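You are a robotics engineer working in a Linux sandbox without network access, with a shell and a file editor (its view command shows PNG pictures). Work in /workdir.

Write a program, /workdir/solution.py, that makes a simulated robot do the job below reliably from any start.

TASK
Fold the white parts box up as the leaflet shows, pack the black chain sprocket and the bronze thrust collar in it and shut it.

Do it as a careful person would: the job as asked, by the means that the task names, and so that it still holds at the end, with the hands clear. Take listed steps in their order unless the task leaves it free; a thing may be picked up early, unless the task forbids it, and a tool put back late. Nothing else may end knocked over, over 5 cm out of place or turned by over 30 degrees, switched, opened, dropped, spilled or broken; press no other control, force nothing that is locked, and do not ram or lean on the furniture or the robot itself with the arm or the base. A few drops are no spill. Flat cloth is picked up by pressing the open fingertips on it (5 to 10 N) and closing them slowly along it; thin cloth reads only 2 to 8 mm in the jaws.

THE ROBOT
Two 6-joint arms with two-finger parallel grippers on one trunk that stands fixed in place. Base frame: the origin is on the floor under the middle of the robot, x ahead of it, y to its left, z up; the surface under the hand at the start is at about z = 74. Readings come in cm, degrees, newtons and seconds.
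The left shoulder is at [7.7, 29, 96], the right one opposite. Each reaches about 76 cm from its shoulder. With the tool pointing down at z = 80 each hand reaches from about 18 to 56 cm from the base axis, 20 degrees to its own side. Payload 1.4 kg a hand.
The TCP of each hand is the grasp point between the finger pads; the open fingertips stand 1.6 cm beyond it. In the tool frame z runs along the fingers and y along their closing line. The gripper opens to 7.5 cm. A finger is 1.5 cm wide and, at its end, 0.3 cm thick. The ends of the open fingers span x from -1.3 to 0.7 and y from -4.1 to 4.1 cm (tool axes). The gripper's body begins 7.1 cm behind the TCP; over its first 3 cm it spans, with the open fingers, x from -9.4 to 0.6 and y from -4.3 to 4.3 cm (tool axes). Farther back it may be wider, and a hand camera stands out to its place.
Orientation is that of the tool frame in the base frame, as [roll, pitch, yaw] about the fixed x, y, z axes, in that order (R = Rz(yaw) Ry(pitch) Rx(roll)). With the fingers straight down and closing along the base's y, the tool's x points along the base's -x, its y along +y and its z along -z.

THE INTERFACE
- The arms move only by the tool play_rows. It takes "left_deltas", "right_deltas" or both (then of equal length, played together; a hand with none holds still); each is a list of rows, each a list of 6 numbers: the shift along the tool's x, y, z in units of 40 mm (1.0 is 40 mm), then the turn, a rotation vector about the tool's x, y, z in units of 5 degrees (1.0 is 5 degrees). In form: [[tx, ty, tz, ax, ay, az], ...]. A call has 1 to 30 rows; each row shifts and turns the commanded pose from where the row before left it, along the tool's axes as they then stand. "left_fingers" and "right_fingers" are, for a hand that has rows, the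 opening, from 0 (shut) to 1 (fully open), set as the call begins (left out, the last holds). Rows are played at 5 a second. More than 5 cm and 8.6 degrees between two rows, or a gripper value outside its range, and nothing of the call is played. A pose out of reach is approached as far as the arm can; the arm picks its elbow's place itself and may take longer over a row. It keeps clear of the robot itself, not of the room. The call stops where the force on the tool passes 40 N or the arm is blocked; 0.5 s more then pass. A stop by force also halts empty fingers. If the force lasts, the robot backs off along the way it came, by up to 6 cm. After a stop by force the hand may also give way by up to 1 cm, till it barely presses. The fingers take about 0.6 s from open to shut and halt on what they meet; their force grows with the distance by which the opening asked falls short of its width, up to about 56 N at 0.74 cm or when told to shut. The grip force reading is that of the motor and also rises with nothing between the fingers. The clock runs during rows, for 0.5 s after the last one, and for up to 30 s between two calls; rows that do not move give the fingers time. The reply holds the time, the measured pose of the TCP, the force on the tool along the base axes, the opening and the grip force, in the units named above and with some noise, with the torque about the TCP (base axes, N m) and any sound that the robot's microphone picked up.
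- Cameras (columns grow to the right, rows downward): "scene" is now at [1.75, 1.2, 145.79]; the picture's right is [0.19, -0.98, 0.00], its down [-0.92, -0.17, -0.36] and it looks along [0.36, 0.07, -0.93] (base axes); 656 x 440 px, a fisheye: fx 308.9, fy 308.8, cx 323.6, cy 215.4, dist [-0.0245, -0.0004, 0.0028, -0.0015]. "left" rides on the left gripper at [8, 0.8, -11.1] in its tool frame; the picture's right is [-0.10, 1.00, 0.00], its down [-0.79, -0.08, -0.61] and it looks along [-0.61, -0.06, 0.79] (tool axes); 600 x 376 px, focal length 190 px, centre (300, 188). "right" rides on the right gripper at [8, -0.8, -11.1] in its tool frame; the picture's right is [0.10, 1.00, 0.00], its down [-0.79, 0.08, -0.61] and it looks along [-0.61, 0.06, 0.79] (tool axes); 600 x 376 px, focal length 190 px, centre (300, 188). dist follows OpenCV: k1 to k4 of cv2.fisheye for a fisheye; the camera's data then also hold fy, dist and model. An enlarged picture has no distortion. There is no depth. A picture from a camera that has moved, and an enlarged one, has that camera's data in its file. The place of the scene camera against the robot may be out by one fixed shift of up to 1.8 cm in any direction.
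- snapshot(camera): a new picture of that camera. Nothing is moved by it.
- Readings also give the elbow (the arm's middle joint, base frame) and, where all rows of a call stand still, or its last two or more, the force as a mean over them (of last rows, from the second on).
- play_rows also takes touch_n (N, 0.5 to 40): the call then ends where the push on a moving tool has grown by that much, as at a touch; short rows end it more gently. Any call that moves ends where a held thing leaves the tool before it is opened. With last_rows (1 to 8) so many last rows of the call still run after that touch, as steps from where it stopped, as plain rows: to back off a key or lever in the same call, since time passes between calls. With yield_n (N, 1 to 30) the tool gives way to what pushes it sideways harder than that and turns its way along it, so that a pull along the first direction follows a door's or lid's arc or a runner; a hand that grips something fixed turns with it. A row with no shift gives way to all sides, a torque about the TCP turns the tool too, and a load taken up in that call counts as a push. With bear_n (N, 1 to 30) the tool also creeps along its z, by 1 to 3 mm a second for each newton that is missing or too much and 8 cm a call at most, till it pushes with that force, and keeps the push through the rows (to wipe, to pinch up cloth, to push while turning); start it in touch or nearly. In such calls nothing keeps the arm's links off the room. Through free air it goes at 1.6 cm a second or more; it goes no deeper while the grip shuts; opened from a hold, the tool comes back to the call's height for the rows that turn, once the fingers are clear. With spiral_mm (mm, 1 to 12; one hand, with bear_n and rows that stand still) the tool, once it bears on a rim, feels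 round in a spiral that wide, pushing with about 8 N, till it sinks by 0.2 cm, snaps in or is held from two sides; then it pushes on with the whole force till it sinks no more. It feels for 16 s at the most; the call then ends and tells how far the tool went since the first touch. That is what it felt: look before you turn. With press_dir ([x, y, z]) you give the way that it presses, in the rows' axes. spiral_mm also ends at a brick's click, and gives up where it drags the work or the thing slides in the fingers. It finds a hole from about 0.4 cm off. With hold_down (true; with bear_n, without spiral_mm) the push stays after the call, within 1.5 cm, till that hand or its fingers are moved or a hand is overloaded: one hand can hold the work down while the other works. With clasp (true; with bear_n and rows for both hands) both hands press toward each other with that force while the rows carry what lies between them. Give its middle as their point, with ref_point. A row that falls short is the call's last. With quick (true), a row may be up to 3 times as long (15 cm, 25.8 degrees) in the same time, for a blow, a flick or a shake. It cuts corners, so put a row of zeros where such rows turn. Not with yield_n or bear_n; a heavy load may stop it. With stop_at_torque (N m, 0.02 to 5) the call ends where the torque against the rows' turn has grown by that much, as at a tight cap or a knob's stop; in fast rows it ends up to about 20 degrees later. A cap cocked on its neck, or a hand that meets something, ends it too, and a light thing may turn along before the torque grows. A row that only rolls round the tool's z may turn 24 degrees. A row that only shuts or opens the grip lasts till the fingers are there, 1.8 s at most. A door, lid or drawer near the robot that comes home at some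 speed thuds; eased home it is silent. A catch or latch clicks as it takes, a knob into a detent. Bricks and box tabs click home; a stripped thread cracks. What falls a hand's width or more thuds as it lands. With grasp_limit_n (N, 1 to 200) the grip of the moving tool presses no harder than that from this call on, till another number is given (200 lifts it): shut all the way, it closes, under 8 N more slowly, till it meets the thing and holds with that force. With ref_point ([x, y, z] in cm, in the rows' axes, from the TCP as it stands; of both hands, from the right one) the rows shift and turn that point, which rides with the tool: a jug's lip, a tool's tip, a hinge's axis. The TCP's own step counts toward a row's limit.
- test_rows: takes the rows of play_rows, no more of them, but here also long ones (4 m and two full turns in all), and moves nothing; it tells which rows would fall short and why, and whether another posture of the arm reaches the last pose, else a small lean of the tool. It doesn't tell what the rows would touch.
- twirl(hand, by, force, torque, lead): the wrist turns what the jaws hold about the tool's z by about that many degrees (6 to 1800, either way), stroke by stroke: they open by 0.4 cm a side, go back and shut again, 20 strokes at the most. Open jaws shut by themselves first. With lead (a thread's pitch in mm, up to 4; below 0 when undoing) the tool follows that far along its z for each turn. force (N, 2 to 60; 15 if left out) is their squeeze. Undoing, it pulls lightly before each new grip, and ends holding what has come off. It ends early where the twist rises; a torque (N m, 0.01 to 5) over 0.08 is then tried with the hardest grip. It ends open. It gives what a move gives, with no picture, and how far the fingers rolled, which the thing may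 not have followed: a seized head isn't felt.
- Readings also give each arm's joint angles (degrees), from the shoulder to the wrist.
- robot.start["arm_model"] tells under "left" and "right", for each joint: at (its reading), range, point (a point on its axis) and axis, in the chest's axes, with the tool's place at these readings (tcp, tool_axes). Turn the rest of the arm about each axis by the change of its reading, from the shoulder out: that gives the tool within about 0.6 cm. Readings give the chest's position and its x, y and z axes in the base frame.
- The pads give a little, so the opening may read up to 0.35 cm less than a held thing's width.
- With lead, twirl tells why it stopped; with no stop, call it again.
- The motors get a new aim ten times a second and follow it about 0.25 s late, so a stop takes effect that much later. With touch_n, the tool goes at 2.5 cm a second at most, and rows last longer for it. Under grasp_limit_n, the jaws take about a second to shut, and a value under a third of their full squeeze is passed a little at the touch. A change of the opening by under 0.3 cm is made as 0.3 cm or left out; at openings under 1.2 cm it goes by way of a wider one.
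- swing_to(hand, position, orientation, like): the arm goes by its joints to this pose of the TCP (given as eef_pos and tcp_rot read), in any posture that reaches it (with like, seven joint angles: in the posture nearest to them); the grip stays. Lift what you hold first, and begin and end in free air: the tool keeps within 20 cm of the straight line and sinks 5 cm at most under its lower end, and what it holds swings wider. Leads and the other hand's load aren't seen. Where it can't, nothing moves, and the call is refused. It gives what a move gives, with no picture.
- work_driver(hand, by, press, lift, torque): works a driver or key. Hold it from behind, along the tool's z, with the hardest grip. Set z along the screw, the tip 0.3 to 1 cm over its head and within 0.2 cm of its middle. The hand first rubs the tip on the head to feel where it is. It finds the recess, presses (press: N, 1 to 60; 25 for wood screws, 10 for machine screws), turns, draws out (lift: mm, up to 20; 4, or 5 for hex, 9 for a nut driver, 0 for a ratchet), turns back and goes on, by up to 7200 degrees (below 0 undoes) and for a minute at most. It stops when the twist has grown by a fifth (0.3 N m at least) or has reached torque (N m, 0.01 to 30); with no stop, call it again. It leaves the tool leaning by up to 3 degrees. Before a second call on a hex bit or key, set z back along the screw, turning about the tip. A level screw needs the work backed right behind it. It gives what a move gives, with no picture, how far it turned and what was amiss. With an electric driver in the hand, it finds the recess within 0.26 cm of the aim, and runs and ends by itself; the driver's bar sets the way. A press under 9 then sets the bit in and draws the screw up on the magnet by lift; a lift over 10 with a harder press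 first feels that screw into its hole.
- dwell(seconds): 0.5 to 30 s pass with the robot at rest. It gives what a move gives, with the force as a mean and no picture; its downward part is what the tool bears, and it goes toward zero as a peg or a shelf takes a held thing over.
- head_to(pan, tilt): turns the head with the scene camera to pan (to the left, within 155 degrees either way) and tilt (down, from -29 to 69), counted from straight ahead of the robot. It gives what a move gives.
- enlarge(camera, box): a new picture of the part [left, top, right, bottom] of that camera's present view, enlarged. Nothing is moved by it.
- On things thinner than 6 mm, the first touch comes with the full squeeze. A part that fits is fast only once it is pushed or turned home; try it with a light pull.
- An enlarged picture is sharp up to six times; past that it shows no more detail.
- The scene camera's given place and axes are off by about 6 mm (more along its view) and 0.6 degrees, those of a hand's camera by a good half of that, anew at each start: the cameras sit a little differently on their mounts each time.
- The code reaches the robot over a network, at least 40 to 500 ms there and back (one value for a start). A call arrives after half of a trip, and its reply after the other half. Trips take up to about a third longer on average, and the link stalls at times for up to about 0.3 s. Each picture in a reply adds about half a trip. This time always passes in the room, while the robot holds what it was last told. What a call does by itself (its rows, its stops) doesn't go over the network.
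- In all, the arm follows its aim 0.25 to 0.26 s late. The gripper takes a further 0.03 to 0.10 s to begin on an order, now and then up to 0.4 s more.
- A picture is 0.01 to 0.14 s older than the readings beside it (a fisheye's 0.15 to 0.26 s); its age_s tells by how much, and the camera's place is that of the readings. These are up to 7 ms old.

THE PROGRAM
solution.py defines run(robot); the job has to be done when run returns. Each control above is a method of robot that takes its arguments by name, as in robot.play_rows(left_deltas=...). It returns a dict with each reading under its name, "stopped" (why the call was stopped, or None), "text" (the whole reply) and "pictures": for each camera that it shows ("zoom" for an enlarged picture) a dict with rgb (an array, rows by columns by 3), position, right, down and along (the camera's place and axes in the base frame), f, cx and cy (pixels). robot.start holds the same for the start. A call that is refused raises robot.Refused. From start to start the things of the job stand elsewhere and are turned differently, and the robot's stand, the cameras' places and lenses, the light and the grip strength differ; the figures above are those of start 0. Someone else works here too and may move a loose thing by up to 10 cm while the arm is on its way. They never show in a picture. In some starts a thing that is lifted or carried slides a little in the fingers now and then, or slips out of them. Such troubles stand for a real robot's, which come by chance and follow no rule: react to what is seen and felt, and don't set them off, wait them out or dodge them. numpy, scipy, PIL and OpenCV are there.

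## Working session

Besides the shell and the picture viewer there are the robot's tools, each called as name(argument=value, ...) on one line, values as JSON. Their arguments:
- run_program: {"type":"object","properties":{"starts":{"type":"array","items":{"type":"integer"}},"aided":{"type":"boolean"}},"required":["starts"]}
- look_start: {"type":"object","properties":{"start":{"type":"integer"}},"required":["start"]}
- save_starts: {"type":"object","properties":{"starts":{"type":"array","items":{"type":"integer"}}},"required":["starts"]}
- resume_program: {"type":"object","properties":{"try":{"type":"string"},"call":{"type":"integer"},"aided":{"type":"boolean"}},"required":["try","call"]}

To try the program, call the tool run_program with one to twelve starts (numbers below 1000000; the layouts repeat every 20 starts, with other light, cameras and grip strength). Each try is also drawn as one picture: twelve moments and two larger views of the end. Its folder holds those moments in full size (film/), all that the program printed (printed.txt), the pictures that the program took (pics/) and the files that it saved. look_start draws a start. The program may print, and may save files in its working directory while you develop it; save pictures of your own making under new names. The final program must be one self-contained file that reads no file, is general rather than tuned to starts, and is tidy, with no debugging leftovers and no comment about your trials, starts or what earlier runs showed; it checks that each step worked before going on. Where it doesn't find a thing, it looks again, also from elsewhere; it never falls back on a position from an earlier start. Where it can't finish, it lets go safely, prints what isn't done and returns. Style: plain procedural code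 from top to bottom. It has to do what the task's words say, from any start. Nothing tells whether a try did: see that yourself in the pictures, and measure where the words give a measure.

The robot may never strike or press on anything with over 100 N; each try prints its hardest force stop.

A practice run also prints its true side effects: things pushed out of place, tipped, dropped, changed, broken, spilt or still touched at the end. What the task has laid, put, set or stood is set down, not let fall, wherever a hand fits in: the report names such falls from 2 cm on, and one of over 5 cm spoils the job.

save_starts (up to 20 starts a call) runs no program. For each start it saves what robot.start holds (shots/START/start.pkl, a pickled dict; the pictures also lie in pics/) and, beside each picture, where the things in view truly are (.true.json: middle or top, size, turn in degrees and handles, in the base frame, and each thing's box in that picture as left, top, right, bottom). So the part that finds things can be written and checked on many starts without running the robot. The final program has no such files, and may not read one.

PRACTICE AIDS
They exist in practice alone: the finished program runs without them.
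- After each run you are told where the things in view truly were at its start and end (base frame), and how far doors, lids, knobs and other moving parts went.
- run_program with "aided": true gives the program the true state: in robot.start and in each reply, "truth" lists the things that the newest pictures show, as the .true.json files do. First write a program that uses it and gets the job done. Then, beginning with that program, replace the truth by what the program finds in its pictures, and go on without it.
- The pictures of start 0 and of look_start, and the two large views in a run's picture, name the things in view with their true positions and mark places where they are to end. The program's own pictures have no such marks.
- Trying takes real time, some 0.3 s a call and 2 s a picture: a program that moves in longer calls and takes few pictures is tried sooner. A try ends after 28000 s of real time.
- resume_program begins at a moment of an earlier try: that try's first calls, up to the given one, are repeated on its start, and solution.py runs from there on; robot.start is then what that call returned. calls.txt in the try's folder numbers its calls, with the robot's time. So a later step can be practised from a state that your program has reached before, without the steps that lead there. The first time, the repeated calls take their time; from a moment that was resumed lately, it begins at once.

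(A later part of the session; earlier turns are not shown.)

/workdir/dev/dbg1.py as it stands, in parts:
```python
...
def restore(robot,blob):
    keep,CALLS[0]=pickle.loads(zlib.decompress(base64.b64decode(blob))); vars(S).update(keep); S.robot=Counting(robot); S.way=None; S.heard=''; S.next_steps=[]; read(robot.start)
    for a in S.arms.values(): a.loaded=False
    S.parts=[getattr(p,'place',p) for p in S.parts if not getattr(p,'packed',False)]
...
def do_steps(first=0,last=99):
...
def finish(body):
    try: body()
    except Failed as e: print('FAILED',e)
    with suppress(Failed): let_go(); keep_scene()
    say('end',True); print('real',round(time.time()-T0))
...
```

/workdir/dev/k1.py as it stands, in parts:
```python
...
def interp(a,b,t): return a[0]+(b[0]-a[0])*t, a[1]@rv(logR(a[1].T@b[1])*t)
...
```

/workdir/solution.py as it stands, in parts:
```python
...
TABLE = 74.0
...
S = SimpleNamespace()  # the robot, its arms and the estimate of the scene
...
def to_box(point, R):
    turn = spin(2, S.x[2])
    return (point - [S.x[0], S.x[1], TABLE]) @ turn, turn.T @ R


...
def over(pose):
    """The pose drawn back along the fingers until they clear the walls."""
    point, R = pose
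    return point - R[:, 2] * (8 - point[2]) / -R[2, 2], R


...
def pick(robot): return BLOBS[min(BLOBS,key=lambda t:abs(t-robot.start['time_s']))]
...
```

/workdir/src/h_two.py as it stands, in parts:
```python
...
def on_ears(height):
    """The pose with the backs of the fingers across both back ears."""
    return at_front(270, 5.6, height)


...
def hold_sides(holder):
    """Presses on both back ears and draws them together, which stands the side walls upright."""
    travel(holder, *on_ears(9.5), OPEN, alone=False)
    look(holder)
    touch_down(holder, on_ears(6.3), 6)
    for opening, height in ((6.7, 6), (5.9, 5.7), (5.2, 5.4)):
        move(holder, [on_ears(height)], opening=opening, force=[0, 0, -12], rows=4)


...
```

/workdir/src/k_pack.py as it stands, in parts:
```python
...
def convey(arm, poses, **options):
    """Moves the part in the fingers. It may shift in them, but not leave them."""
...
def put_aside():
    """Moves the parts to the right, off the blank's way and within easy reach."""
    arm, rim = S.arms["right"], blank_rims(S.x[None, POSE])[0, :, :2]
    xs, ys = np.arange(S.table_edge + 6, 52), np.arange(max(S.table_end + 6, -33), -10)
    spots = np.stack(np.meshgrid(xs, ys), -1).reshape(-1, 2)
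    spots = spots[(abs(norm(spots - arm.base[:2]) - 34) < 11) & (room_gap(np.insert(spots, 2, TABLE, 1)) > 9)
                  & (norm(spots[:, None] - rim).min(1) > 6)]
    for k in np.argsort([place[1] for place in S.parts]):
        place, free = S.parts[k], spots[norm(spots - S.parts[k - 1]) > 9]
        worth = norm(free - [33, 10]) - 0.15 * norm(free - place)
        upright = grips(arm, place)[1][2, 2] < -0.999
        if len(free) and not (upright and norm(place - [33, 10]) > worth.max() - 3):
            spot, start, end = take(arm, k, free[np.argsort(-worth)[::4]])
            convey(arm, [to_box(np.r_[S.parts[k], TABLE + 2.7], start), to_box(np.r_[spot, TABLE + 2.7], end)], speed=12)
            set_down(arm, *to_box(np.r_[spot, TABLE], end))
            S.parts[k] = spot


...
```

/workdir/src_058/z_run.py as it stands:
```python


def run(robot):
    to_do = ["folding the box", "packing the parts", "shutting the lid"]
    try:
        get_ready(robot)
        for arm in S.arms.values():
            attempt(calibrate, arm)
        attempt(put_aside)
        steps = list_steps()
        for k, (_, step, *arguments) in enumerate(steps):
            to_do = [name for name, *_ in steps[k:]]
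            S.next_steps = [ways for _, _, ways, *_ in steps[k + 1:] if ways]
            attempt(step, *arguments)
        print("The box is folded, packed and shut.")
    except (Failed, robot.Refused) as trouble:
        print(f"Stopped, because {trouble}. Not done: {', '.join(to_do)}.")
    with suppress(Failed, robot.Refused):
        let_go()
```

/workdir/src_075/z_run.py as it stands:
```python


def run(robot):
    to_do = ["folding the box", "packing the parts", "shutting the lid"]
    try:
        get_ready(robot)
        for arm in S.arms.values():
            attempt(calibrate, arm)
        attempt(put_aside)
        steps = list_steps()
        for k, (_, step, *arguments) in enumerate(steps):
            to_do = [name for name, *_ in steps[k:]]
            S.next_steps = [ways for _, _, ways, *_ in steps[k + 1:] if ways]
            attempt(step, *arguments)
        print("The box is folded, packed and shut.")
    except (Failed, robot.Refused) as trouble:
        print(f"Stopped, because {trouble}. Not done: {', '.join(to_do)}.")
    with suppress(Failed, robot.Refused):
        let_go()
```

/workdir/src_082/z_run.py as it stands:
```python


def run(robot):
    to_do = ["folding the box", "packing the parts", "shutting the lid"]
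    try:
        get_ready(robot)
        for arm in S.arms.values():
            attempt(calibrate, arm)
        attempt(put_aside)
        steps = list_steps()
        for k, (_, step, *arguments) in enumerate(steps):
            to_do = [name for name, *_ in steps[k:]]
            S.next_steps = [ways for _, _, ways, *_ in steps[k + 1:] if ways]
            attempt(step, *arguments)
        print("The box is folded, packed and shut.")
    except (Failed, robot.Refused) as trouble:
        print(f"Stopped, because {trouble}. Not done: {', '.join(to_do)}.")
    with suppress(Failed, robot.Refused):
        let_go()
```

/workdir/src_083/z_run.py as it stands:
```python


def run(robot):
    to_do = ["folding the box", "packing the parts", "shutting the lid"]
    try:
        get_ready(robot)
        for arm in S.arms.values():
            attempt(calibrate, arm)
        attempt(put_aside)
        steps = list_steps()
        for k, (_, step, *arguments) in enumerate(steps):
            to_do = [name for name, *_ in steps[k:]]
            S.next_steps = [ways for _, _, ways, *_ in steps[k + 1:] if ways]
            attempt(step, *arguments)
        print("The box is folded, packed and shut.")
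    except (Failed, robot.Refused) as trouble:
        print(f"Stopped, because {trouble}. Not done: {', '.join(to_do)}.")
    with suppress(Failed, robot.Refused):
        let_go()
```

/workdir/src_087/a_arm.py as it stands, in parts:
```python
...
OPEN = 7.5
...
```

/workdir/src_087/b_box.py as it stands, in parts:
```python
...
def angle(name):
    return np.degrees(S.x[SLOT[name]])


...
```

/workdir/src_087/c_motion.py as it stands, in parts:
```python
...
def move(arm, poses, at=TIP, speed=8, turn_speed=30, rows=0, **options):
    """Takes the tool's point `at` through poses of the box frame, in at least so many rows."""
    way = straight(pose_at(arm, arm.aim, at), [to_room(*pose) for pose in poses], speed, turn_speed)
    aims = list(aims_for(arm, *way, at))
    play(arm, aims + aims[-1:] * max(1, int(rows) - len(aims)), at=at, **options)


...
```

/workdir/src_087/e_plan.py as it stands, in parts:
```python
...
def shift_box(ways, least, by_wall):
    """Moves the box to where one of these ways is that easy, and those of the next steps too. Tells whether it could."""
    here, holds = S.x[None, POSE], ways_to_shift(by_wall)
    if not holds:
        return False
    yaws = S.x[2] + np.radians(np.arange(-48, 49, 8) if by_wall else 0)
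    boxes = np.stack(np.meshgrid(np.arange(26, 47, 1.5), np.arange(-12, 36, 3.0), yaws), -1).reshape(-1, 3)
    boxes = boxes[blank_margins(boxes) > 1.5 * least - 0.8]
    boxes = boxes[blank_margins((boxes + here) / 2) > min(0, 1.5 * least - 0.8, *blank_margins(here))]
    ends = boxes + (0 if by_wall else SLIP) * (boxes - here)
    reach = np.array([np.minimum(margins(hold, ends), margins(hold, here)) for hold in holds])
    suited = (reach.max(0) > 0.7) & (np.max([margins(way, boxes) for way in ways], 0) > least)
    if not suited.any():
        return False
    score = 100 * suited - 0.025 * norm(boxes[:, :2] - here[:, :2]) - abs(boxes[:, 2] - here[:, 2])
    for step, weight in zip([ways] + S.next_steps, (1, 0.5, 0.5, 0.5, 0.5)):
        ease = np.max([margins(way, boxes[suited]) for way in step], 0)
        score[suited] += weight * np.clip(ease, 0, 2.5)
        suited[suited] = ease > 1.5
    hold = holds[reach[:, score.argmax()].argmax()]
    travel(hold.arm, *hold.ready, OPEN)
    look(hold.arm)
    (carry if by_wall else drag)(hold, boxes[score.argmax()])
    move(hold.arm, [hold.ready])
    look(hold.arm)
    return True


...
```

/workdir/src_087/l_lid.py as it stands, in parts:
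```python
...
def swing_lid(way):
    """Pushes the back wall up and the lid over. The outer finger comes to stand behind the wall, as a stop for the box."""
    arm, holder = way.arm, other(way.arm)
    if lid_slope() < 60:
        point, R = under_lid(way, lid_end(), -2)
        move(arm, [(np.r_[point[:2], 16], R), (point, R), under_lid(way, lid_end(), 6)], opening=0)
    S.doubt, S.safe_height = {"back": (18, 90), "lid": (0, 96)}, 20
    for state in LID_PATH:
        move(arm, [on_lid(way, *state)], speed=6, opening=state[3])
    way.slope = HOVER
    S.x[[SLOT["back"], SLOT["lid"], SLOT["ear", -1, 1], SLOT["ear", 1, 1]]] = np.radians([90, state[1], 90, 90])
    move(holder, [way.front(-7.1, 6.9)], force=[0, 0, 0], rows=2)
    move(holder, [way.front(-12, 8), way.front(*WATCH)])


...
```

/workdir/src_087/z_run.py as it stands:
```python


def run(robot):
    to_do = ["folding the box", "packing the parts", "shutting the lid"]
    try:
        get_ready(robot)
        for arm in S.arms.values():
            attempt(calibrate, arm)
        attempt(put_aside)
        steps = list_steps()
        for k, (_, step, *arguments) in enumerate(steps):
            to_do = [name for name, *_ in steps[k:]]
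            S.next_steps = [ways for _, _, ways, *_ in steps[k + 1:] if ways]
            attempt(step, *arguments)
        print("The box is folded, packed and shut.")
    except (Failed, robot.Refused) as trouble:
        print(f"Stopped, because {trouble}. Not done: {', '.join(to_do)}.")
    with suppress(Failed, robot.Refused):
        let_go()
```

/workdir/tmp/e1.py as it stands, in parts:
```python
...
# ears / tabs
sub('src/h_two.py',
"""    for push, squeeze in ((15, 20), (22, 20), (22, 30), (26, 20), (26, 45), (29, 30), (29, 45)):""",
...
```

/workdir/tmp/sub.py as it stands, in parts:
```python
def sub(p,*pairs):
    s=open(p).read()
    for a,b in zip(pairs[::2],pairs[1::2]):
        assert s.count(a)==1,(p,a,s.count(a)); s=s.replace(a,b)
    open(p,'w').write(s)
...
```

```bash
cd /workdir; export OMP_NUM_THREADS=1; python3 - <<'E'
import sys; sys.path.insert(0,'tmp')
from sub import *
sub('src/h_two.py','''    for opening, height in ((6.7, 6), (5.9, 5.7), (5.2, 5.4)):
        move(holder, [on_ears(height)], opening=opening, force=[0, 0, -12], rows=4)
''','''    narrowest = np.interp((angle(("side", -1)) + angle(("side", 1))) / 2, [75, 80], [4.4, 5.2])
    for opening in np.linspace(OPEN, narrowest, 4)[1:]:
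        move(holder, [on_ears(3.4 + 0.39 * opening)], opening=opening, force=[0, 0, -12], rows=4)
''')
E
(python3 ck.py 87:49:7; echo "RETRY=True; AIDED=False"; cat <<'E'
def run(robot):
    def body():
        restore(robot,pick(robot)); do_steps(7,8)
    finish(body)
E
) | ./b.sh; grep -n -B8 -A6 "PRINT.*left the tool" runs/087_start47/trace.txt runs/087_start50/trace.txt | sed 's/  */ /g; s/\[ /[/g; s/runs.087_start//; s/.trace.txt//' | cut -c1-200
```

```text
47-31-#35 take:18 r [-2.1 -38.8 1.2] d [-0.2 0.2 -0.3] F [3. 1. -2.] op 3.81 g 0 tip [51. -16.7 75.1] est [[36.2, -17.6], [51.5, -17.0]] bla[38.4, -17.7, 74.8]t0 bro[50.1, -17.6, 74.8]t0
47-32-#36 take:21 r [-2.1 -38.8 0.7] d [-0. 0.2 0.1] F [2. -1. 6.] op 3.81 g 0 tip [51.1 -16.7 74.7] est [[36.2, -17.6], [51.5, -17.0]] bla[38.4, -17.7, 74.8]t0 bro[50.1, -17.6, 74.8]t0
47-33-#37 take:23 r [-2.1 -38.8 0.7] d [-0.1 0.3 0.1] F [5. -1. 8.] op 3.14 g 18 tip [51. -16.7 74.7] est [[36.2, -17.6], [51.5, -17.0]] bla[38.4, -17.7, 74.8]t0 bro[50.1, -17.6, 74.8]t0
47-34-#38 take:23 r [-2.1 -38.8 0.7] d [-0.1 0.3 0.1] F [5. -1. 8.] op 3.10 g 45 tip [51. -16.7 74.7] est [[36.2, -17.6], [51.5, -17.0]] bla[38.4, -17.7, 74.8]t0 bro[50.1, -17.6, 74.8]t0
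47-35-#39 convey:4 r [-2.1 -38.8 1.9] d [-0.5 0.2 -1. ] F [-2. -1. -4.] op 3.10 g 45 tip [50.8 -16.8 75.1] est [[36.2, -17.6], [51.5, -17.0]] bla[38.4, -17.7, 74.8]t0 bro[49.8, -17.8, 75.1]t1
47-36-#40 convey:4 r [-1.9 -38.8 2.7] d [-0.5 0.2 -1.1] F [-4. -0. -1.] op 3.10 g 44 tip [51. -16.8 75.7] est [[36.2, -17.6], [51.5, -17.0]] bla[38.4, -17.7, 74.8]t0 bro[49.9, -17.7, 75.7]t1
47-37- >> stopped in row 7 (right hand): the held thing left the tool; the commanded pose is now the measured one
47-38-#41 convey:4 r [-13.8 -45. 2.4] d [0. 0. 0.] F [-1. 1. -0.] op 0.00 g 6 STOP tip [41.5 -25.9 76.4] est [[36.2, -17.6], [51.5, -17.0]] bla[38.4, -17.7, 74.8]t0 bro[43.9, -22.4, 74.8]t0
47:39:PRINT #41 the right hand stopped short: stopped in row 7 (right hand): the held thing left the tool; the commanded pose is now the measured one; trying again
47-40-#43 let_go:10 r [-13.8 -45. 2.3] d [0.1 -0. -0.1] F [5. -0. -1.] op 2.50 g 0 B[43.4, 20.4, 74.1],14,0
47-41-#44 let_go:11 r [-13.7 -45. 6.3] d [-0.1 -0.1 -0.1] F [0. 1. -3.] op 2.50 g 0 B[43.4, 20.4, 74.1],14,0
47-42-#45 rise:5 r [-13.7 -45. 9. ] d [0.2 -0.1 -0.1] F [1. -1. -2.] op 2.50 g 0 B[43.4, 20.4, 74.1],14,0
47-43-#46 park:3 r [-30. -54.8 23.3] d [-0.3 -0.1 -0.2] F [-4. 3. -3.] op 2.50 g 0 B[43.4, 20.4, 74.1],14,0
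47-44-== 73 #47 let_go B[43.4, 20.4, 74.1],14,0
47-45- look 9 #49 s ok=True 302/0.97 dpose [0.4 0.8] 0.5 {} 0.2s B[43.4, 20.4, 74.1],14,0
--
50-514-#484 take:16 r [4.6 -31. 0.9] d [0.1 -0.1 -0.1] F [0. -0. 4.] op 2.70 g 13 tip [40. -32.4 74.8] est [[40.0, -32.4], [50.0, -28.0]] bla[41.5, -32.7, 74.8]t0 bro[51.9, -27.7, 74.8]t0
50-515-#485 take:18 r [4.6 -31. 0.9] d [0.1 -0.1 -0.1] F [-1. -0. 2.] op 3.62 g 0 tip [40. -32.4 74.8] est [[40.0, -32.4], [50.0, -28.0]] bla[41.5, -32.7, 74.8]t0 bro[51.9, -27.7, 74.8]t0
50-516-#486 take:21 r [4.6 -31. 0.4] d [0.1 -0.1 -0. ] F [1. 0. 7.] op 3.60 g 0 tip [40. -32.4 74.3] est [[40.0, -32.4], [50.0, -28.0]] bla[41.5, -32.7, 74.8]t0 bro[51.9, -27.7, 74.8]t0
50-517-#487 take:23 r [4.6 -31. 0.4] d [0.2 -0.1 -0. ] F [1. 0. 7.] op 2.74 g 12 tip [40.1 -32.4 74.3] est [[40.0, -32.4], [50.0, -28.0]] bla[41.5, -32.6, 74.8]t0 bro[51.9, -27.7, 74.8]t0
50-518-#488 take:23 r [4.6 -31. 0.4] d [0.1 -0.1 -0. ] F [-1. -1. 8.] op 2.69 g 48 tip [40. -32.4 74.3] est [[40.0, -32.4], [50.0, -28.0]] bla[41.5, -32.6, 74.8]t0 bro[51.9, -27.7, 74.8]t0
50-519-#489 convey:4 r [4.6 -31. 2.2] d [0.1 -0.1 -0.5] F [1. -0. -4.] op 2.69 g 49 tip [40.1 -32.4 75.8] est [[40.0, -32.4], [50.0, -28.0]] bla[41.7, -32.6, 76.0]t0 bro[51.9, -27.7, 74.8]t0
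50-520- >> stopped in row 4 (right hand): the held thing left the tool; the commanded pose is now the measured one
50-521-#490 convey:4 r [4.9 -31. 7.8] d [0. 0. 0.] F [1. -0. -3.] op 0.00 g 36 STOP tip [40.3 -32.4 81.8] est [[40.0, -32.4], [50.0, -28.0]] bla[41.4, -32.5, 74.8]t0 bro[51.9, -27.7, 74.8]t0
50:522:PRINT #490 the right hand stopped short: stopped in row 4 (right hand): the held thing left the tool; the commanded pose is now the measured one; trying again
50-523-#492 park:3 r [-9.1 -37.1 23.4] d [-0. 0.1 -0.3] F [-3. 1. -2.] op 0.00 g 37 front=90 top=88 inner=91 flap=64 w-=91 e--=90 e-+=84 w+=92 e+-=90 e++=83 B[38.8, -1.6, 74.2],-5,0
50-524-== 932 #493 let_go front=90 top=88 inner=91 flap=64 w-=91 e--=90 e-+=84 w+=92 e+-=90 e++=83 B[38.8, -1.6, 74.2],-5,0
50-525- look 54 #495 s ok=True 180/0.92 dpose [-0.8 0.3] 0.4 {'top': -6.2, 'inner': 5.4} 0.1s front=90 top=88 inner=91 flap=64 s-=90 w-=91 e-+=84 w+=92 e+-=90 e++=83 B[38.8, -1.6, 74.2],-5,0
50-526-#498 travel:9 r [-0. -0. 10.] d [-0.1 0.2 0. ] F [-4. -5. 0.] op 7.50 g 0 front=90 top=88 inner=91 s-=90 w-=91 e-+=84 s+=89 w+=92 e+-=90 e++=83 B[38.8, -1.6, 74.2],-5,0
50-527- look 55 #499 r ok=True 69/0.88 dpose [-0.8 0.3] 0.5 {'top': -6.2, 'inner': 5.4} 0.1s front=90 top=88 inner=91 s-=90 w-=91 e-+=84 s+=89 w+=92 e+-=90 e++=83 B[38.8, -1.6, 74.2],-5,0
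50-528-#501 travel:9 r [4.8 -30.6 8. ] d [-0.2 -0.4 -0.4] F [5. 0. -2.] op 7.50 g 0 front=90 top=88 inner=91 flap=64 s-=90 w-=91 e-+=84 s+=89 w+=92 e+-=90 e++=83 B[38.8, -1.6, 74.2],-5,0call 316 runs/087_start49/ck_7.pkl
```

resume_program(try="087_start49", call=316, aided=true)

```text
start 49: the program ran to its end; ended at 772 s after 46 calls; force stops 0; side effects: none; picture: runs/093_start49/film.png
truly, at the start (base frame, cm): white parts box middle [32.4, 17.6, 74.1], turned 30.0 degrees; black chain sprocket middle [61.4, -4.3, 74.8], turned 59.0 degrees; white parts box inside top [32.4, 17.7, 74.3], turned 30.0 degrees; bronze thrust collar middle [49.8, -3.9, 74.8], turned 116.0 degrees; white parts box back wall middle [27.2, 26.5, 74.1], turned to -0.0 degrees (shut 90.0, open 0.0); white parts box right back ear middle [36.2, 31.7, 74.1], turned to 0.0 degrees (shut 90.0, open 0.0); white parts box right side middle [41.4, 22.8, 74.1], turned to -0.0 degrees (shut 90.0, open 0.0); white parts box left front ear middle [28.7, 3.4, 74.1], turned to -0.0 degrees (shut 90.0, open 0.0); white parts box left back ear middle [18.3, 21.1, 74.1], turned to 0.0 degrees (shut 90.0, open 0.0); white parts box left side middle [23.5, 12.3, 74.1], turned to -0.0 degrees (shut 90.0, open 0.0); white parts box lid middle [22.2, 35.1, 74.1], turned to -0.0 degrees (shut 90.0, open 0.0); white parts box inner wall middle [40.8, 3.3, 74.1], turned to -0.0 degrees (shut 90.0, open 0.0); white parts box front wall middle [37.7, 8.6, 74.1], turned to -0.0 degrees (shut 90.0, open 0.0); white parts box right lid wing middle [30.0, 40.1, 74.1], turned to 0.0 degrees (shut 90.0, open 0.0); white parts box wall top middle [39.3, 5.9, 74.1], turned to -0.0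 degrees (shut 90.0, open 0.0); white parts box right front ear middle [46.6, 14.0, 74.1], turned to -0.0 degrees (shut 90.0, open 0.0)
truly, at the end (base frame, cm): white parts box middle [36.9, 5.8, 74.2], turned -14.0 degrees; black chain sprocket middle [36.3, -27.9, 74.8], turned 36.0 degrees; white parts box inside top [36.9, 6.0, 74.3], turned -14.0 degrees; bronze thrust collar middle [51.6, -20.2, 74.8], turned 96.0 degrees; white parts box left lid wing middle [32.7, 28.1, 74.2], turned to 0.0 degrees (shut 90.0, open 0.0); white parts box lid flap middle [43.9, 34.8, 74.2], turned to 0.0 degrees (shut 90.0, open 0.0); white parts box lid middle [41.7, 25.6, 74.2], turned to -0.0 degrees (shut 90.0, open 0.0); white parts box left back ear middle [34.1, 14.3, 76.9], turned to 85.9 degrees (shut 90.0, open 0.0); white parts box back wall middle [39.3, 16.0, 74.2], turned to 0.0 degrees (shut 90.0, open 0.0); white parts box left side middle [29.5, 7.6, 76.9], turned to 90.4 degrees (shut 90.0, open 0.0); white parts box right back ear middle [43.3, 12.1, 77.0], turned to 84.9 degrees (shut 90.0, open 0.0); white parts box right lid wing middle [50.8, 23.7, 74.2], turned to 0.1 degrees (shut 90.0, open 0.0); white parts box wall top middle [35.2, -1.3, 79.7], turned to 80.7 degrees (shut 90.0, open 0.0); white parts box front wall middle [35.1, -1.6, 76.9], turned to 89.6 degrees (shut 90.0, open 0.0); white parts box right front ear middle [39.8, -2.4, 77.0], turned to 89.6 degrees (shut 90.0, open 0.0); white parts box inner wall middle [35.2, -0.9, 77.0], turned to 98.5 degrees (shut 90.0, open 0.0)
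truly, parts that move: white parts box back wall turns from 90 (shut) to 0 (open) degrees: -0 at the start, -0 to 6.4 on the way, 0 at the end; white parts box right back ear turns from 90 (shut) to 0 (open) degrees: 0 at the start, 0 to 89.3 on the way, 84.9 at the end; white parts box right side turns from 90 (shut) to 0 (open) degrees: -0 at the start, -0 to 89.9 on the way, 88.7 at the end; white parts box left front ear turns from 90 (shut) to 0 (open) degrees: -0 at the start, -0 to 92.6 on the way, 89.6 at the end; white parts box left back ear turns from 90 (shut) to 0 (open) degrees: 0 at the start, 0 to 90.4 on the way, 85.9 at the end; white parts box left side turns from 90 (shut) to 0 (open) degrees: -0 at the start, -0 to 90.8 on the way, 90.4 at the end; white parts box lid turns from 90 (shut) to 0 (open) degrees: -0 at the start, -0.1 to -0 on the way, -0 at the end; white parts box inner wall turns from 90 (shut) to 0 (open) degrees: -0 at the start, -0 to 122.5 on the way, 98.5 at the end
771 #362 end front=90 top=81 inner=98 s-=90 e-+=86 e+-=90 e++=85 B[36.9, 5.8, 74.2],-14,0
real 80
```

```bash
cd /workdir; export OMP_NUM_THREADS=1; python3 - <<'E'
import sys; sys.path.insert(0,'tmp')
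from sub import *
sub('src/z_run.py','    except (Failed, robot.Refused) as trouble:\n','    except Exception as trouble:  # whatever it is, the hands have to let go\n')
E
cat src/[a-z]_*.py > solution.py; awk 'length>120{print FILENAME": "FNR": "length}' src/*.py; python3 -m pyflakes solution.py 2>&1 | head; cat tmp/all.sh; bash tmp/all.sh | grep -v TIGHT | tail -30
```

```text
src/e_plan.py: 102: 121
src/k_pack.py: 115: 121
src/l_lid.py: 111: 123
python3.13: No module named pyflakes
#!/bin/bash
cd /workdir; seq ${1:-0} ${2:-19} | xargs -P2 -I{} sh -c 'python3 dry.py {} > tmp/dry_{}.txt 2>&1'
for n in $(seq ${1:-0} ${2:-19}); do echo "$n: drags $(grep -c ' drag ' tmp/dry_$n.txt) carries $(grep -c ' carry ' tmp/dry_$n.txt) | $(tail -1 tmp/dry_$n.txt)"; grep TIGHT tmp/dry_$n.txt | grep -v "hold_blank 3\|roll_front\|push_flap\|raise_front" | sort | uniq | head -4; done
0: drags 0 carries 2 | 878s 388 shut_lid lid l cpu 0.1
1: drags 1 carries 2 | 887s 393 shut_lid lid l cpu 0.1
2: drags 0 carries 1 | 845s 377 shut_lid lid l cpu 0.1
3: drags 1 carries 2 | 884s 392 shut_lid lid l cpu 0.1
4: drags 1 carries 2 | 885s 390 shut_lid lid l cpu 0.1
5: drags 0 carries 2 | 873s 383 shut_lid lid l cpu 0.1
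6: drags 1 carries 3 | 895s 398 shut_lid lid l cpu 0.1
7: drags 1 carries 2 | 890s 394 shut_lid lid l cpu 0.1
8: drags 1 carries 3 | 888s 397 shut_lid lid l cpu 0.8
9: drags 1 carries 2 | 890s 392 shut_lid lid l cpu 0.1
10: drags 0 carries 2 | 870s 385 shut_lid lid l cpu 0.1
11: drags 1 carries 2 | 890s 392 shut_lid lid l cpu 0.1
12: drags 0 carries 3 | 880s 391 shut_lid lid l cpu 0.1
13: drags 0 carries 1 | 852s 377 shut_lid lid l cpu 0.1
14: drags 1 carries 1 | 865s 383 shut_lid lid l cpu 0.1
15: drags 1 carries 2 | 878s 390 shut_lid lid l cpu 0.1
16: drags 1 carries 2 | 884s 392 shut_lid lid l cpu 0.1
17: drags 1 carries 1 | 877s 387 shut_lid lid l cpu 0.1
18: drags 1 carries 4 | 903s 399 shut_lid lid r cpu 1.3
19: drags 1 carries 1 | 869s 387 shut_lid lid l cpu 0.1
```

```bash
cd /workdir; export OMP_NUM_THREADS=1; python3 - <<'E'
import sys; sys.path.insert(0,'tmp')
from sub import *
sub('src/e_plan.py','"""Moves the box to where one of these ways is that easy, and those of the next steps too. Tells whether it could."""','"""Moves the box to where one of these ways is that easy, and the next steps too. Tells whether it could."""')
sub('src/k_pack.py','''            convey(arm, [to_box(np.r_[S.parts[k], TABLE + 2.7], start), to_box(np.r_[spot, TABLE + 2.7], end)], speed=12)
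''','''            low = TABLE + 2.7
            convey(arm, [to_box(np.r_[S.parts[k], low], start), to_box(np.r_[spot, low], end)], speed=12)
''')
sub('src/l_lid.py','"""Pushes the back wall up and the lid over. The outer finger comes to stand behind the wall, as a stop for the box."""','"""Pushes the back wall up and the lid over. The outer finger ends behind the wall, as a stop for the box."""')
E
cat src/[a-z]_*.py > solution.py; awk 'length>120' solution.py; python3 -c "import solution"; rm -rf src_094; cp -r src src_094; cp solution.py tmp/final_094.py; wc -l solution.py
```

```text
1787 solution.py
```

run_program(starts=[60,61,62,63,64,65,66,67,68,69,70,71], aided=false)

```text
start 60: the program ran to its end; ended at 1239 s after 624 calls; force stops 1, the hardest at 40 N; side effects: none; picture: runs/094_start60/film.png
truly, at the start (base frame, cm): white parts box middle [39.0, 14.9, 74.1], turned 6.0 degrees; black chain sprocket middle [40.5, -20.7, 74.8], turned -58.0 degrees; white parts box inside top [39.0, 15.1, 74.3], turned 6.0 degrees; bronze thrust collar middle [61.5, -8.5, 74.8], turned -108.0 degrees; white parts box left side middle [28.7, 13.7, 74.1], turned to -0.0 degrees (shut 90.0, open 0.0); white parts box left front ear middle [29.8, 3.6, 74.1], turned to -0.0 degrees (shut 90.0, open 0.0); white parts box left back ear middle [27.6, 23.9, 74.1], turned to 0.0 degrees (shut 90.0, open 0.0); white parts box front wall middle [40.2, 4.5, 74.1], turned to -0.0 degrees (shut 90.0, open 0.0); white parts box back wall middle [37.9, 25.3, 74.1], turned to -0.0 degrees (shut 90.0, open 0.0); white parts box wall top middle [40.5, 1.5, 74.1], turned to -0.0 degrees (shut 90.0, open 0.0); white parts box inner wall middle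 [40.9, -1.6, 74.1], turned to -0.0 degrees (shut 90.0, open 0.0); white parts box right side middle [49.4, 16.1, 74.1], turned to -0.0 degrees (shut 90.0, open 0.0); white parts box right front ear middle [50.5, 5.9, 74.1], turned to -0.0 degrees (shut 90.0, open 0.0); white parts box left lid wing middle [27.5, 34.4, 74.1], turned to 0.0 degrees (shut 90.0, open 0.0); white parts box right back ear middle [48.2, 26.3, 74.1], turned to 0.0 degrees (shut 90.0, open 0.0); white parts box lid middle [36.8, 35.1, 74.1], turned to 0.0 degrees (shut 90.0, open 0.0)
truly, at the end (base frame, cm): white parts box middle [34.2, 4.4, 74.1], turned -13.0 degrees; black chain sprocket middle [31.8, 4.4, 75.1], turned -39.0 degrees; white parts box inside top [34.3, 4.6, 74.3], turned -13.0 degrees; bronze thrust collar middle [36.9, 0.9, 75.1], turned -52.0 degrees; white parts box left back ear middle [31.3, 12.6, 76.9], turned to 89.5 degrees (shut 90.0, open 0.0); white parts box back wall middle [35.9, 12.0, 76.9], turned to 87.6 degrees (shut 90.0, open 0.0); white parts box right back ear middle [40.5, 10.5, 76.9], turned to 89.4 degrees (shut 90.0, open 0.0); white parts box left lid wing middle [27.3, 6.3, 77.7], turned to 90.3 degrees (shut 90.0, open 0.0); white parts box lid middle [34.4, 5.1, 79.8], turned to 91.1 degrees (shut 90.0, open 0.0); white parts box left side middle [26.8, 6.1, 76.9], turned to 90.2 degrees (shut 90.0, open 0.0); white parts box wall top middle [32.6, -2.8, 79.7], turned to 87.8 degrees (shut 90.0, open 0.0); white parts box front wall middle [32.5, -3.1, 76.9], turned to 89.5 degrees (shut 90.0, open 0.0); white parts box inner wall middle [32.7, -2.4, 77.0], turned to 91.5 degrees (shut 90.0, open 0.0); white parts box lid flap middle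 [32.8, -1.9, 77.7], turned to 88.5 degrees (shut 90.0, open 0.0); white parts box right lid wing middle [41.3, 3.2, 77.7], turned to 91.6 degrees (shut 90.0, open 0.0); white parts box right side middle [41.7, 2.7, 76.9], turned to 89.1 degrees (shut 90.0, open 0.0)
truly, parts that move: white parts box left side turns from 90 (shut) to 0 (open) degrees: -0 at the start, -0 to 133.4 on the way, 90.2 at the end; white parts box left front ear turns from 90 (shut) to 0 (open) degrees: -0 at the start, -0 to 146.6 on the way, 89.6 at the end; white parts box left back ear turns from 90 (shut) to 0 (open) degrees: 0 at the start, 0 to 146.5 on the way, 89.5 at the end; white parts box front wall turns from 90 (shut) to 0 (open) degrees: -0 at the start, -0.2 to 90.5 on the way, 89.5 at the end; white parts box back wall turns from 90 (shut) to 0 (open) degrees: -0 at the start, -2.2 to 90.5 on the way, 87.6 at the end; white parts box wall top turns from 90 (shut) to 0 (open) degrees: -0 at the start, -0.3 to 89.2 on the way, 87.8 at the end; white parts box inner wall turns from 90 (shut) to 0 (open) degrees: -0 at the start, -0 to 125.6 on the way, 91.5 at the end; white parts box right side turns from 90 (shut) to 0 (open) degrees: -0 at the start, -0 to 130.1 on the way, 89.1 at the end
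The box is folded, packed and shut.

start 61: the program ran to its end; ended at 1230 s after 608 calls; force stops 0; side effects: none; picture: runs/094_start61/film.png
truly, at the start (base frame, cm): white parts box middle [43.1, 10.2, 74.1], turned 0.0 degrees; black chain sprocket middle [53.2, -16.7, 74.8], turned -79.0 degrees; white parts box inside top [43.1, 10.4, 74.3], turned 0.0 degrees; bronze thrust collar middle [38.2, -13.8, 74.8], turned 54.0 degrees; white parts box left back ear middle [32.8, 20.5, 74.1], turned to 0.0 degrees (shut 90.0, open 0.0); white parts box back wall middle [43.2, 20.6, 74.1], turned to -0.0 degrees (shut 90.0, open 0.0); white parts box left side middle [32.7, 10.3, 74.1], turned to -0.0 degrees (shut 90.0, open 0.0); white parts box left lid wing middle [33.9, 30.9, 74.1], turned to 0.0 degrees (shut 90.0, open 0.0); white parts box lid middle [43.2, 30.5, 74.1], turned to 0.0 degrees (shut 90.0, open 0.0); white parts box right back ear middle [53.6, 20.4, 74.1], turned to 0.0 degrees (shut 90.0, open 0.0); white parts box left front ear middle [32.7, 0.0, 74.1], turned to -0.0 degrees (shut 90.0, open 0.0); white parts box right side middle [53.6, 10.2, 74.1], turned to -0.0 degrees (shut 90.0, open 0.0); white parts box front wall middle [43.1, -0.2, 74.1], turned to -0.0 degrees (shut 90.0, open 0.0); white parts box right lid wing middle [52.5, 30.8, 74.1], turned to 0.0 degrees (shut 90.0, open 0.0); white parts box lid flap middle [43.3, 40.0, 74.1], turned to 0.0 degrees (shut 90.0, open 0.0); white parts box wall top middle [43.1, -3.3, 74.1], turned to -0.0 degrees (shut 90.0, open 0.0)
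truly, at the end (base frame, cm): white parts box middle [38.6, 1.5, 74.1], turned -7.0 degrees; black chain sprocket middle [35.8, 1.4, 75.1], turned 1.0 degrees; white parts box inside top [38.6, 1.6, 74.3], turned -7.0 degrees; bronze thrust collar middle [41.1, -1.3, 75.1], turned 119.0 degrees; white parts box left back ear middle [34.8, 9.4, 76.9], turned to 89.5 degrees (shut 90.0, open 0.0); white parts box back wall middle [39.5, 9.2, 76.9], turned to 87.8 degrees (shut 90.0, open 0.0); white parts box wall top middle [37.7, -5.8, 79.7], turned to 85.3 degrees (shut 90.0, open 0.0); white parts box right back ear middle [44.2, 8.2, 76.9], turned to 89.5 degrees (shut 90.0, open 0.0); white parts box front wall middle [37.6, -6.2, 76.9], turned to 89.5 degrees (shut 90.0, open 0.0); white parts box left lid wing middle [31.5, 2.8, 77.2], turned to 90.5 degrees (shut 90.0, open 0.0); white parts box inner wall middle [37.7, -5.4, 77.0], turned to 93.9 degrees (shut 90.0, open 0.0); white parts box left side middle [31.0, 2.4, 76.9], turned to 89.7 degrees (shut 90.0, open 0.0); white parts box lid flap middle [37.8, -5.0, 76.7], turned to 85.0 degrees (shut 90.0, open 0.0); white parts box lid middle [38.7, 2.2, 79.3], turned to 94.8 degrees (shut 90.0, open 0.0)
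truly, parts that move: white parts box left back ear turns from 90 (shut) to 0 (open) degrees: 0 at the start, 0 to 145.7 on the way, 89.5 at the end; white parts box back wall turns from 90 (shut) to 0 (open) degrees: -0 at the start, -2.2 to 90.5 on the way, 87.8 at the end; white parts box left side turns from 90 (shut) to 0 (open) degrees: -0 at the start, -0 to 132.6 on the way, 89.7 at the end; white parts box left lid wing turns from 90 (shut) to 0 (open) degrees: 0 at the start, 0 to 155.9 on the way, 90.5 at the end; white parts box lid turns from 90 (shut) to 0 (open) degrees: 0 at the start, -0.3 to 94.8 on the way, 94.8 at the end; white parts box right back ear turns from 90 (shut) to 0 (open) degrees: 0 at the start, -0.6 to 144.3 on the way, 89.5 at the end; white parts box left front ear turns from 90 (shut) to 0 (open) degrees: -0 at the start, -0 to 146.7 on the way, 89.6 at the end; white parts box right side turns from 90 (shut) to 0 (open) degrees: -0 at the start, -0 to 134.5 on the way, 89.7 at the end
a part isn't where it was; trying again
The box is folded, packed and shut.

start 62: the program ran to its end; ended at 1012 s after 493 calls; force stops 0; side effects: none; picture: runs/094_start62/film.png
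truly, at the start (base frame, cm): white parts box middle [40.1, 18.2, 74.1], turned 12.0 degrees; black chain sprocket middle [61.0, -10.1, 74.8], turned -148.0 degrees; white parts box inside top [40.0, 18.3, 74.3], turned 12.0 degrees; bronze thrust collar middle [41.4, -17.6, 74.8], turned 171.0 degrees; white parts box left side middle [29.9, 16.0, 74.1], turned to -0.0 degrees (shut 90.0, open 0.0); white parts box left back ear middle [27.8, 26.1, 74.1], turned to 0.0 degrees (shut 90.0, open 0.0); white parts box left front ear middle [32.0, 6.0, 74.1], turned to -0.0 degrees (shut 90.0, open 0.0); white parts box back wall middle [37.9, 28.4, 74.1], turned to -0.0 degrees (shut 90.0, open 0.0); white parts box front wall middle [42.2, 8.0, 74.1], turned to -0.0 degrees (shut 90.0, open 0.0); white parts box inner wall middle [43.5, 2.0, 74.1], turned to -0.0 degrees (shut 90.0, open 0.0); white parts box wall top middle [42.9, 4.9, 74.1], turned to -0.0 degrees (shut 90.0, open 0.0); white parts box left lid wing middle [26.7, 36.4, 74.1], turned to 0.0 degrees (shut 90.0, open 0.0); white parts box right side middle [50.3, 20.3, 74.1], turned to -0.0 degrees (shut 90.0, open 0.0); white parts box lid middle [35.9, 38.1, 74.1], turned to 0.0 degrees (shut 90.0, open 0.0); white parts box right back ear middle [48.1, 30.4, 74.1], turned to 0.0 degrees (shut 90.0, open 0.0); white parts box right front ear middle [52.4, 10.3, 74.1], turned to -0.0 degrees (shut 90.0, open 0.0)
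truly, at the end (base frame, cm): white parts box middle [36.7, 2.4, 74.2], turned -5.0 degrees; black chain sprocket middle [50.3, -26.9, 74.8], turned -163.0 degrees; white parts box inside top [36.7, 2.5, 74.3], turned -5.0 degrees; bronze thrust collar middle [39.5, -32.4, 74.8], turned 146.0 degrees; white parts box lid flap middle [38.9, 30.7, 76.2], turned to 64.7 degrees (shut 90.0, open 0.0); white parts box left lid wing middle [31.2, 23.5, 76.3], turned to 91.2 degrees (shut 90.0, open 0.0); white parts box lid middle [38.3, 22.6, 74.1], turned to 0.0 degrees (shut 90.0, open 0.0); white parts box right lid wing middle [45.5, 22.4, 76.3], turned to 90.5 degrees (shut 90.0, open 0.0); white parts box left back ear middle [32.5, 10.3, 76.9], turned to 85.1 degrees (shut 90.0, open 0.0); white parts box back wall middle [37.5, 12.8, 74.2], turned to -0.0 degrees (shut 90.0, open 0.0); white parts box right back ear middle [42.0, 9.7, 76.9], turned to 80.8 degrees (shut 90.0, open 0.0); white parts box wall top middle [36.1, -5.0, 79.7], turned to 81.9 degrees (shut 90.0, open 0.0); white parts box front wall middle [36.1, -5.3, 76.9], turned to 89.5 degrees (shut 90.0, open 0.0); white parts box inner wall middle [36.1, -4.6, 77.0], turned to 97.3 degrees (shut 90.0, open 0.0); white parts box left side middle [29.0, 3.0, 76.9], turned to 89.4 degrees (shut 90.0, open 0.0); white parts box right side middle [44.3, 1.7, 76.9], turned to 90.1 degrees (shut 90.0, open 0.0)
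truly, parts that move: white parts box left side turns from 90 (shut) to 0 (open) degrees: -0 at the start, -0 to 128.3 on the way, 89.4 at the end; white parts box left back ear turns from 90 (shut) to 0 (open) degrees: 0 at the start, 0 to 146.8 on the way, 85.1 at the end; white parts box left front ear turns from 90 (shut) to 0 (open) degrees: -0 at the start, -0 to 146.9 on the way, 89.6 at the end; white parts box back wall turns from 90 (shut) to 0 (open) degrees: -0 at the start, -3.3 to 2 on the way, -0 at the end; white parts box front wall turns from 90 (shut) to 0 (open) degrees: -0 at the start, -0.1 to 90.5 on the way, 89.5 at the end; white parts box inner wall turns from 90 (shut) to 0 (open) degrees: -0 at the start, -0 to 126.3 on the way, 97.3 at the end; white parts box wall top turns from 90 (shut) to 0 (open) degrees: -0 at the start, -0.4 to 83.2 on the way, 81.9 at the end; white parts box left lid wing turns from 90 (shut) to 0 (open) degrees: 0 at the start, 0 to 156.3 on the way, 91.2 at the end
the box can't be brought within reach; trying again
the box can't be brought within reach; trying again
the box can't be brought within reach; trying again
the box can't be brought within reach; trying again
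the box can't be brought within reach; trying again
Stopped, because the box can't be brought within reach. Not done: checking the back ears, packing the parts, shutting the lid.

start 63: the program ran to its end; ended at 1128 s after 603 calls; force stops 0; side effects: none; picture: runs/094_start63/film.png
truly, at the start (base frame, cm): white parts box middle [38.8, 12.5, 74.1], turned 9.0 degrees; black chain sprocket middle [24.8, -1.0, 74.8], turned -110.0 degrees; white parts box inside top [38.7, 12.7, 74.3], turned 9.0 degrees; bronze thrust collar middle [42.0, -20.7, 74.8], turned -63.0 degrees; white parts box back wall middle [37.0, 22.8, 74.1], turned to -0.0 degrees (shut 90.0, open 0.0); white parts box left back ear middle [26.8, 21.0, 74.1], turned to 0.0 degrees (shut 90.0, open 0.0); white parts box lid middle [35.4, 32.6, 74.1], turned to 0.0 degrees (shut 90.0, open 0.0); white parts box right back ear middle [47.3, 24.4, 74.1], turned to 0.0 degrees (shut 90.0, open 0.0); white parts box left side middle [28.5, 10.8, 74.1], turned to -0.0 degrees (shut 90.0, open 0.0); white parts box left lid wing middle [26.2, 31.4, 74.1], turned to 0.0 degrees (shut 90.0, open 0.0); white parts box right side middle [49.0, 14.2, 74.1], turned to -0.0 degrees (shut 90.0, open 0.0); white parts box right lid wing middle [44.5, 34.4, 74.1], turned to 0.0 degrees (shut 90.0, open 0.0); white parts box front wall middle [40.5, 2.2, 74.1], turned to -0.0 degrees (shut 90.0, open 0.0); white parts box lid flap middle [33.9, 41.9, 74.1], turned to 0.0 degrees (shut 90.0, open 0.0); white parts box left front ear middle [30.2, 0.7, 74.1], turned to -0.0 degrees (shut 90.0, open 0.0); white parts box right front ear middle [50.7, 4.1, 74.1], turned to -0.0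 degrees (shut 90.0, open 0.0)
truly, at the end (base frame, cm): white parts box middle [39.5, 2.3, 74.1], turned -3.0 degrees; black chain sprocket middle [36.8, 2.0, 75.1], turned -84.0 degrees; white parts box inside top [39.5, 2.4, 74.3], turned -3.0 degrees; bronze thrust collar middle [42.6, -0.6, 75.1], turned -60.0 degrees; white parts box left back ear middle [35.2, 9.9, 76.9], turned to 89.5 degrees (shut 90.0, open 0.0); white parts box back wall middle [39.9, 10.0, 76.9], turned to 87.8 degrees (shut 90.0, open 0.0); white parts box wall top middle [39.1, -5.1, 79.7], turned to 88.9 degrees (shut 90.0, open 0.0); white parts box right back ear middle [44.6, 9.3, 76.9], turned to 89.5 degrees (shut 90.0, open 0.0); white parts box left lid wing middle [32.3, 3.2, 77.2], turned to 89.8 degrees (shut 90.0, open 0.0); white parts box front wall middle [39.0, -5.4, 76.9], turned to 89.5 degrees (shut 90.0, open 0.0); white parts box left side middle [31.9, 2.7, 76.9], turned to 90.1 degrees (shut 90.0, open 0.0); white parts box lid middle [39.5, 3.0, 79.3], turned to 94.8 degrees (shut 90.0, open 0.0); white parts box inner wall middle [39.1, -4.7, 76.9], turned to 90.3 degrees (shut 90.0, open 0.0); white parts box lid flap middle [39.1, -4.2, 76.7], turned to 85.0 degrees (shut 90.0, open 0.0); white parts box right lid wing middle [46.7, 2.3, 77.2], turned to 90.4 degrees (shut 90.0, open 0.0)
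truly, parts that move: white parts box back wall turns from 90 (shut) to 0 (open) degrees: -0 at the start, -2.5 to 90.5 on the way, 87.8 at the end; white parts box left back ear turns from 90 (shut) to 0 (open) degrees: 0 at the start, 0 to 146.4 on the way, 89.5 at the end; white parts box lid turns from 90 (shut) to 0 (open) degrees: 0 at the start, -0.2 to 94.8 on the way, 94.8 at the end; white parts box right back ear turns from 90 (shut) to 0 (open) degrees: 0 at the start, 0 to 147 on the way, 89.5 at the end; white parts box left side turns from 90 (shut) to 0 (open) degrees: -0 at the start, -0 to 133.3 on the way, 90.1 at the end; white parts box left lid wing turns from 90 (shut) to 0 (open) degrees: 0 at the start, 0 to 154.6 on the way, 89.8 at the end; white parts box right side turns from 90 (shut) to 0 (open) degrees: -0 at the start, -0 to 131 on the way, 90.1 at the end; white parts box right lid wing turns from 90 (shut) to 0 (open) degrees: 0 at the start, 0 to 155.6 on the way, 90.4 at the end
the part isn't in the fingers; trying again
The box is folded, packed and shut.

start 64: the program ran to its end; ended at 1165 s after 576 calls; force stops 1, the hardest at 40 N; side effects: none; picture: runs/094_start64/film.png
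truly, at the start (base frame, cm): white parts box middle [31.2, 20.7, 74.1], turned -15.0 degrees; black chain sprocket middle [46.9, -11.2, 74.8], turned -50.0 degrees; white parts box inside top [31.3, 20.9, 74.3], turned -15.0 degrees; bronze thrust collar middle [56.2, 1.5, 74.8], turned -129.0 degrees; white parts box front wall middle [28.6, 10.7, 74.1], turned to -0.0 degrees (shut 90.0, open 0.0); white parts box left side middle [21.2, 23.4, 74.1], turned to -0.0 degrees (shut 90.0, open 0.0); white parts box wall top middle [27.8, 7.7, 74.1], turned to -0.0 degrees (shut 90.0, open 0.0); white parts box left front ear middle [18.6, 13.5, 74.1], turned to -0.0 degrees (shut 90.0, open 0.0); white parts box right side middle [41.3, 18.1, 74.1], turned to -0.0 degrees (shut 90.0, open 0.0); white parts box inner wall middle [27.0, 4.7, 74.1], turned to -0.0 degrees (shut 90.0, open 0.0); white parts box back wall middle [33.9, 30.8, 74.1], turned to -0.0 degrees (shut 90.0, open 0.0); white parts box right front ear middle [38.7, 8.2, 74.1], turned to -0.0 degrees (shut 90.0, open 0.0); white parts box left back ear middle [23.8, 33.3, 74.1], turned to 0.0 degrees (shut 90.0, open 0.0); white parts box right back ear middle [43.9, 28.0, 74.1], turned to 0.0 degrees (shut 90.0, open 0.0); white parts box lid middle [36.4, 40.4, 74.1], turned to 0.0 degrees (shut 90.0, open 0.0); white parts box left lid wing middle [27.5, 43.1, 74.1], turned to 0.0 degrees (shut 90.0, open 0.0)
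truly, at the end (base frame, cm): white parts box middle [37.4, 5.3, 74.2], turned -6.0 degrees; black chain sprocket middle [35.1, -23.2, 74.8], turned -62.0 degrees; white parts box inside top [37.4, 5.4, 74.3], turned -6.0 degrees; bronze thrust collar middle [49.4, -15.7, 74.8], turned -127.0 degrees; white parts box left lid wing middle [32.4, 26.6, 76.3], turned to 89.3 degrees (shut 90.0, open 0.0); white parts box lid flap middle [40.5, 33.6, 76.2], turned to 61.8 degrees (shut 90.0, open 0.0); white parts box lid middle [39.6, 25.5, 74.1], turned to 0.0 degrees (shut 90.0, open 0.0); white parts box right lid wing middle [46.7, 25.0, 76.3], turned to 91.4 degrees (shut 90.0, open 0.0); white parts box left back ear middle [33.6, 13.3, 76.8], turned to 85.4 degrees (shut 90.0, open 0.0); white parts box back wall middle [38.5, 15.6, 74.2], turned to -0.0 degrees (shut 90.0, open 0.0); white parts box right back ear middle [42.9, 12.5, 76.9], turned to 80.7 degrees (shut 90.0, open 0.0); white parts box left side middle [29.9, 6.1, 76.9], turned to 91.3 degrees (shut 90.0, open 0.0); box leaflet middle [63.2, 42.4, 87.3], turned -89.0 degrees; white parts box wall top middle [36.6, -2.0, 79.7], turned to 88.8 degrees (shut 90.0, open 0.0); white parts box front wall middle [36.6, -2.4, 76.9], turned to 89.5 degrees (shut 90.0, open 0.0); white parts box inner wall middle [36.7, -1.7, 76.9], turned to 90.5 degrees (shut 90.0, open 0.0)
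truly, parts that move: white parts box front wall turns from 90 (shut) to 0 (open) degrees: -0 at the start, -0.1 to 90.5 on the way, 89.5 at the end; white parts box left side turns from 90 (shut) to 0 (open) degrees: -0 at the start, -0 to 134.1 on the way, 91.3 at the end; white parts box wall top turns from 90 (shut) to 0 (open) degrees: -0 at the start, -0.3 to 90.2 on the way, 88.8 at the end; white parts box left front ear turns from 90 (shut) to 0 (open) degrees: -0 at the start, -0.1 to 146.6 on the way, 89.6 at the end; white parts box right side turns from 90 (shut) to 0 (open) degrees: -0 at the start, -0 to 132.5 on the way, 90.5 at the end; white parts box inner wall turns from 90 (shut) to 0 (open) degrees: -0 at the start, -0 to 124.6 on the way, 90.5 at the end; white parts box back wall turns from 90 (shut) to 0 (open) degrees: -0 at the start, -1.3 to 3.3 on the way, -0 at the end; white parts box right front ear turns from 90 (shut) to 0 (open) degrees: -0 at the start, -0 to 145.3 on the way, 89.6 at the end
the part isn't in the fingers; trying again
the box can't be brought within reach; trying again
the box can't be brought within reach; trying again
the box can't be brought within reach; trying again
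the box can't be brought within reach; trying again
the box can't be brought within reach; trying again
Stopped, because the box can't be brought within reach. Not done: checking the back ears, packing the parts, shutting the lid.

start 65: the program ran to its end; ended at 1789 s after 946 calls; force stops 2, the hardest at 40 N; side effects: none; picture: runs/094_start65/film.png
truly, at the start (base frame, cm): white parts box middle [38.7, 28.8, 74.1], turned 0.0 degrees; black chain sprocket middle [41.0, 1.5, 74.8], turned -163.0 degrees; white parts box inside top [38.7, 29.0, 74.3], turned 0.0 degrees; bronze thrust collar middle [30.7, -0.3, 74.8], turned 179.0 degrees; white parts box left side middle [28.3, 28.9, 74.1], turned to -0.0 degrees (shut 90.0, open 0.0); white parts box left front ear middle [28.3, 18.6, 74.1], turned to -0.0 degrees (shut 90.0, open 0.0); white parts box front wall middle [38.7, 18.4, 74.1], turned to -0.0 degrees (shut 90.0, open 0.0); white parts box left back ear middle [28.3, 39.1, 74.1], turned to 0.0 degrees (shut 90.0, open 0.0); white parts box wall top middle [38.7, 15.3, 74.1], turned to -0.0 degrees (shut 90.0, open 0.0); white parts box back wall middle [38.7, 39.3, 74.1], turned to -0.0 degrees (shut 90.0, open 0.0); white parts box inner wall middle [38.6, 12.3, 74.1], turned to -0.0 degrees (shut 90.0, open 0.0); white parts box right side middle [49.1, 28.8, 74.1], turned to -0.0 degrees (shut 90.0, open 0.0); white parts box right front ear middle [49.1, 18.6, 74.1], turned to -0.0 degrees (shut 90.0, open 0.0); white parts box left lid wing middle [29.4, 49.5, 74.1], turned to 0.0 degrees (shut 90.0, open 0.0); white parts box right back ear middle [49.1, 39.1, 74.1], turned to 0.0 degrees (shut 90.0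, open 0.0); white parts box lid middle [38.7, 49.2, 74.1], turned to 0.0 degrees (shut 90.0, open 0.0)
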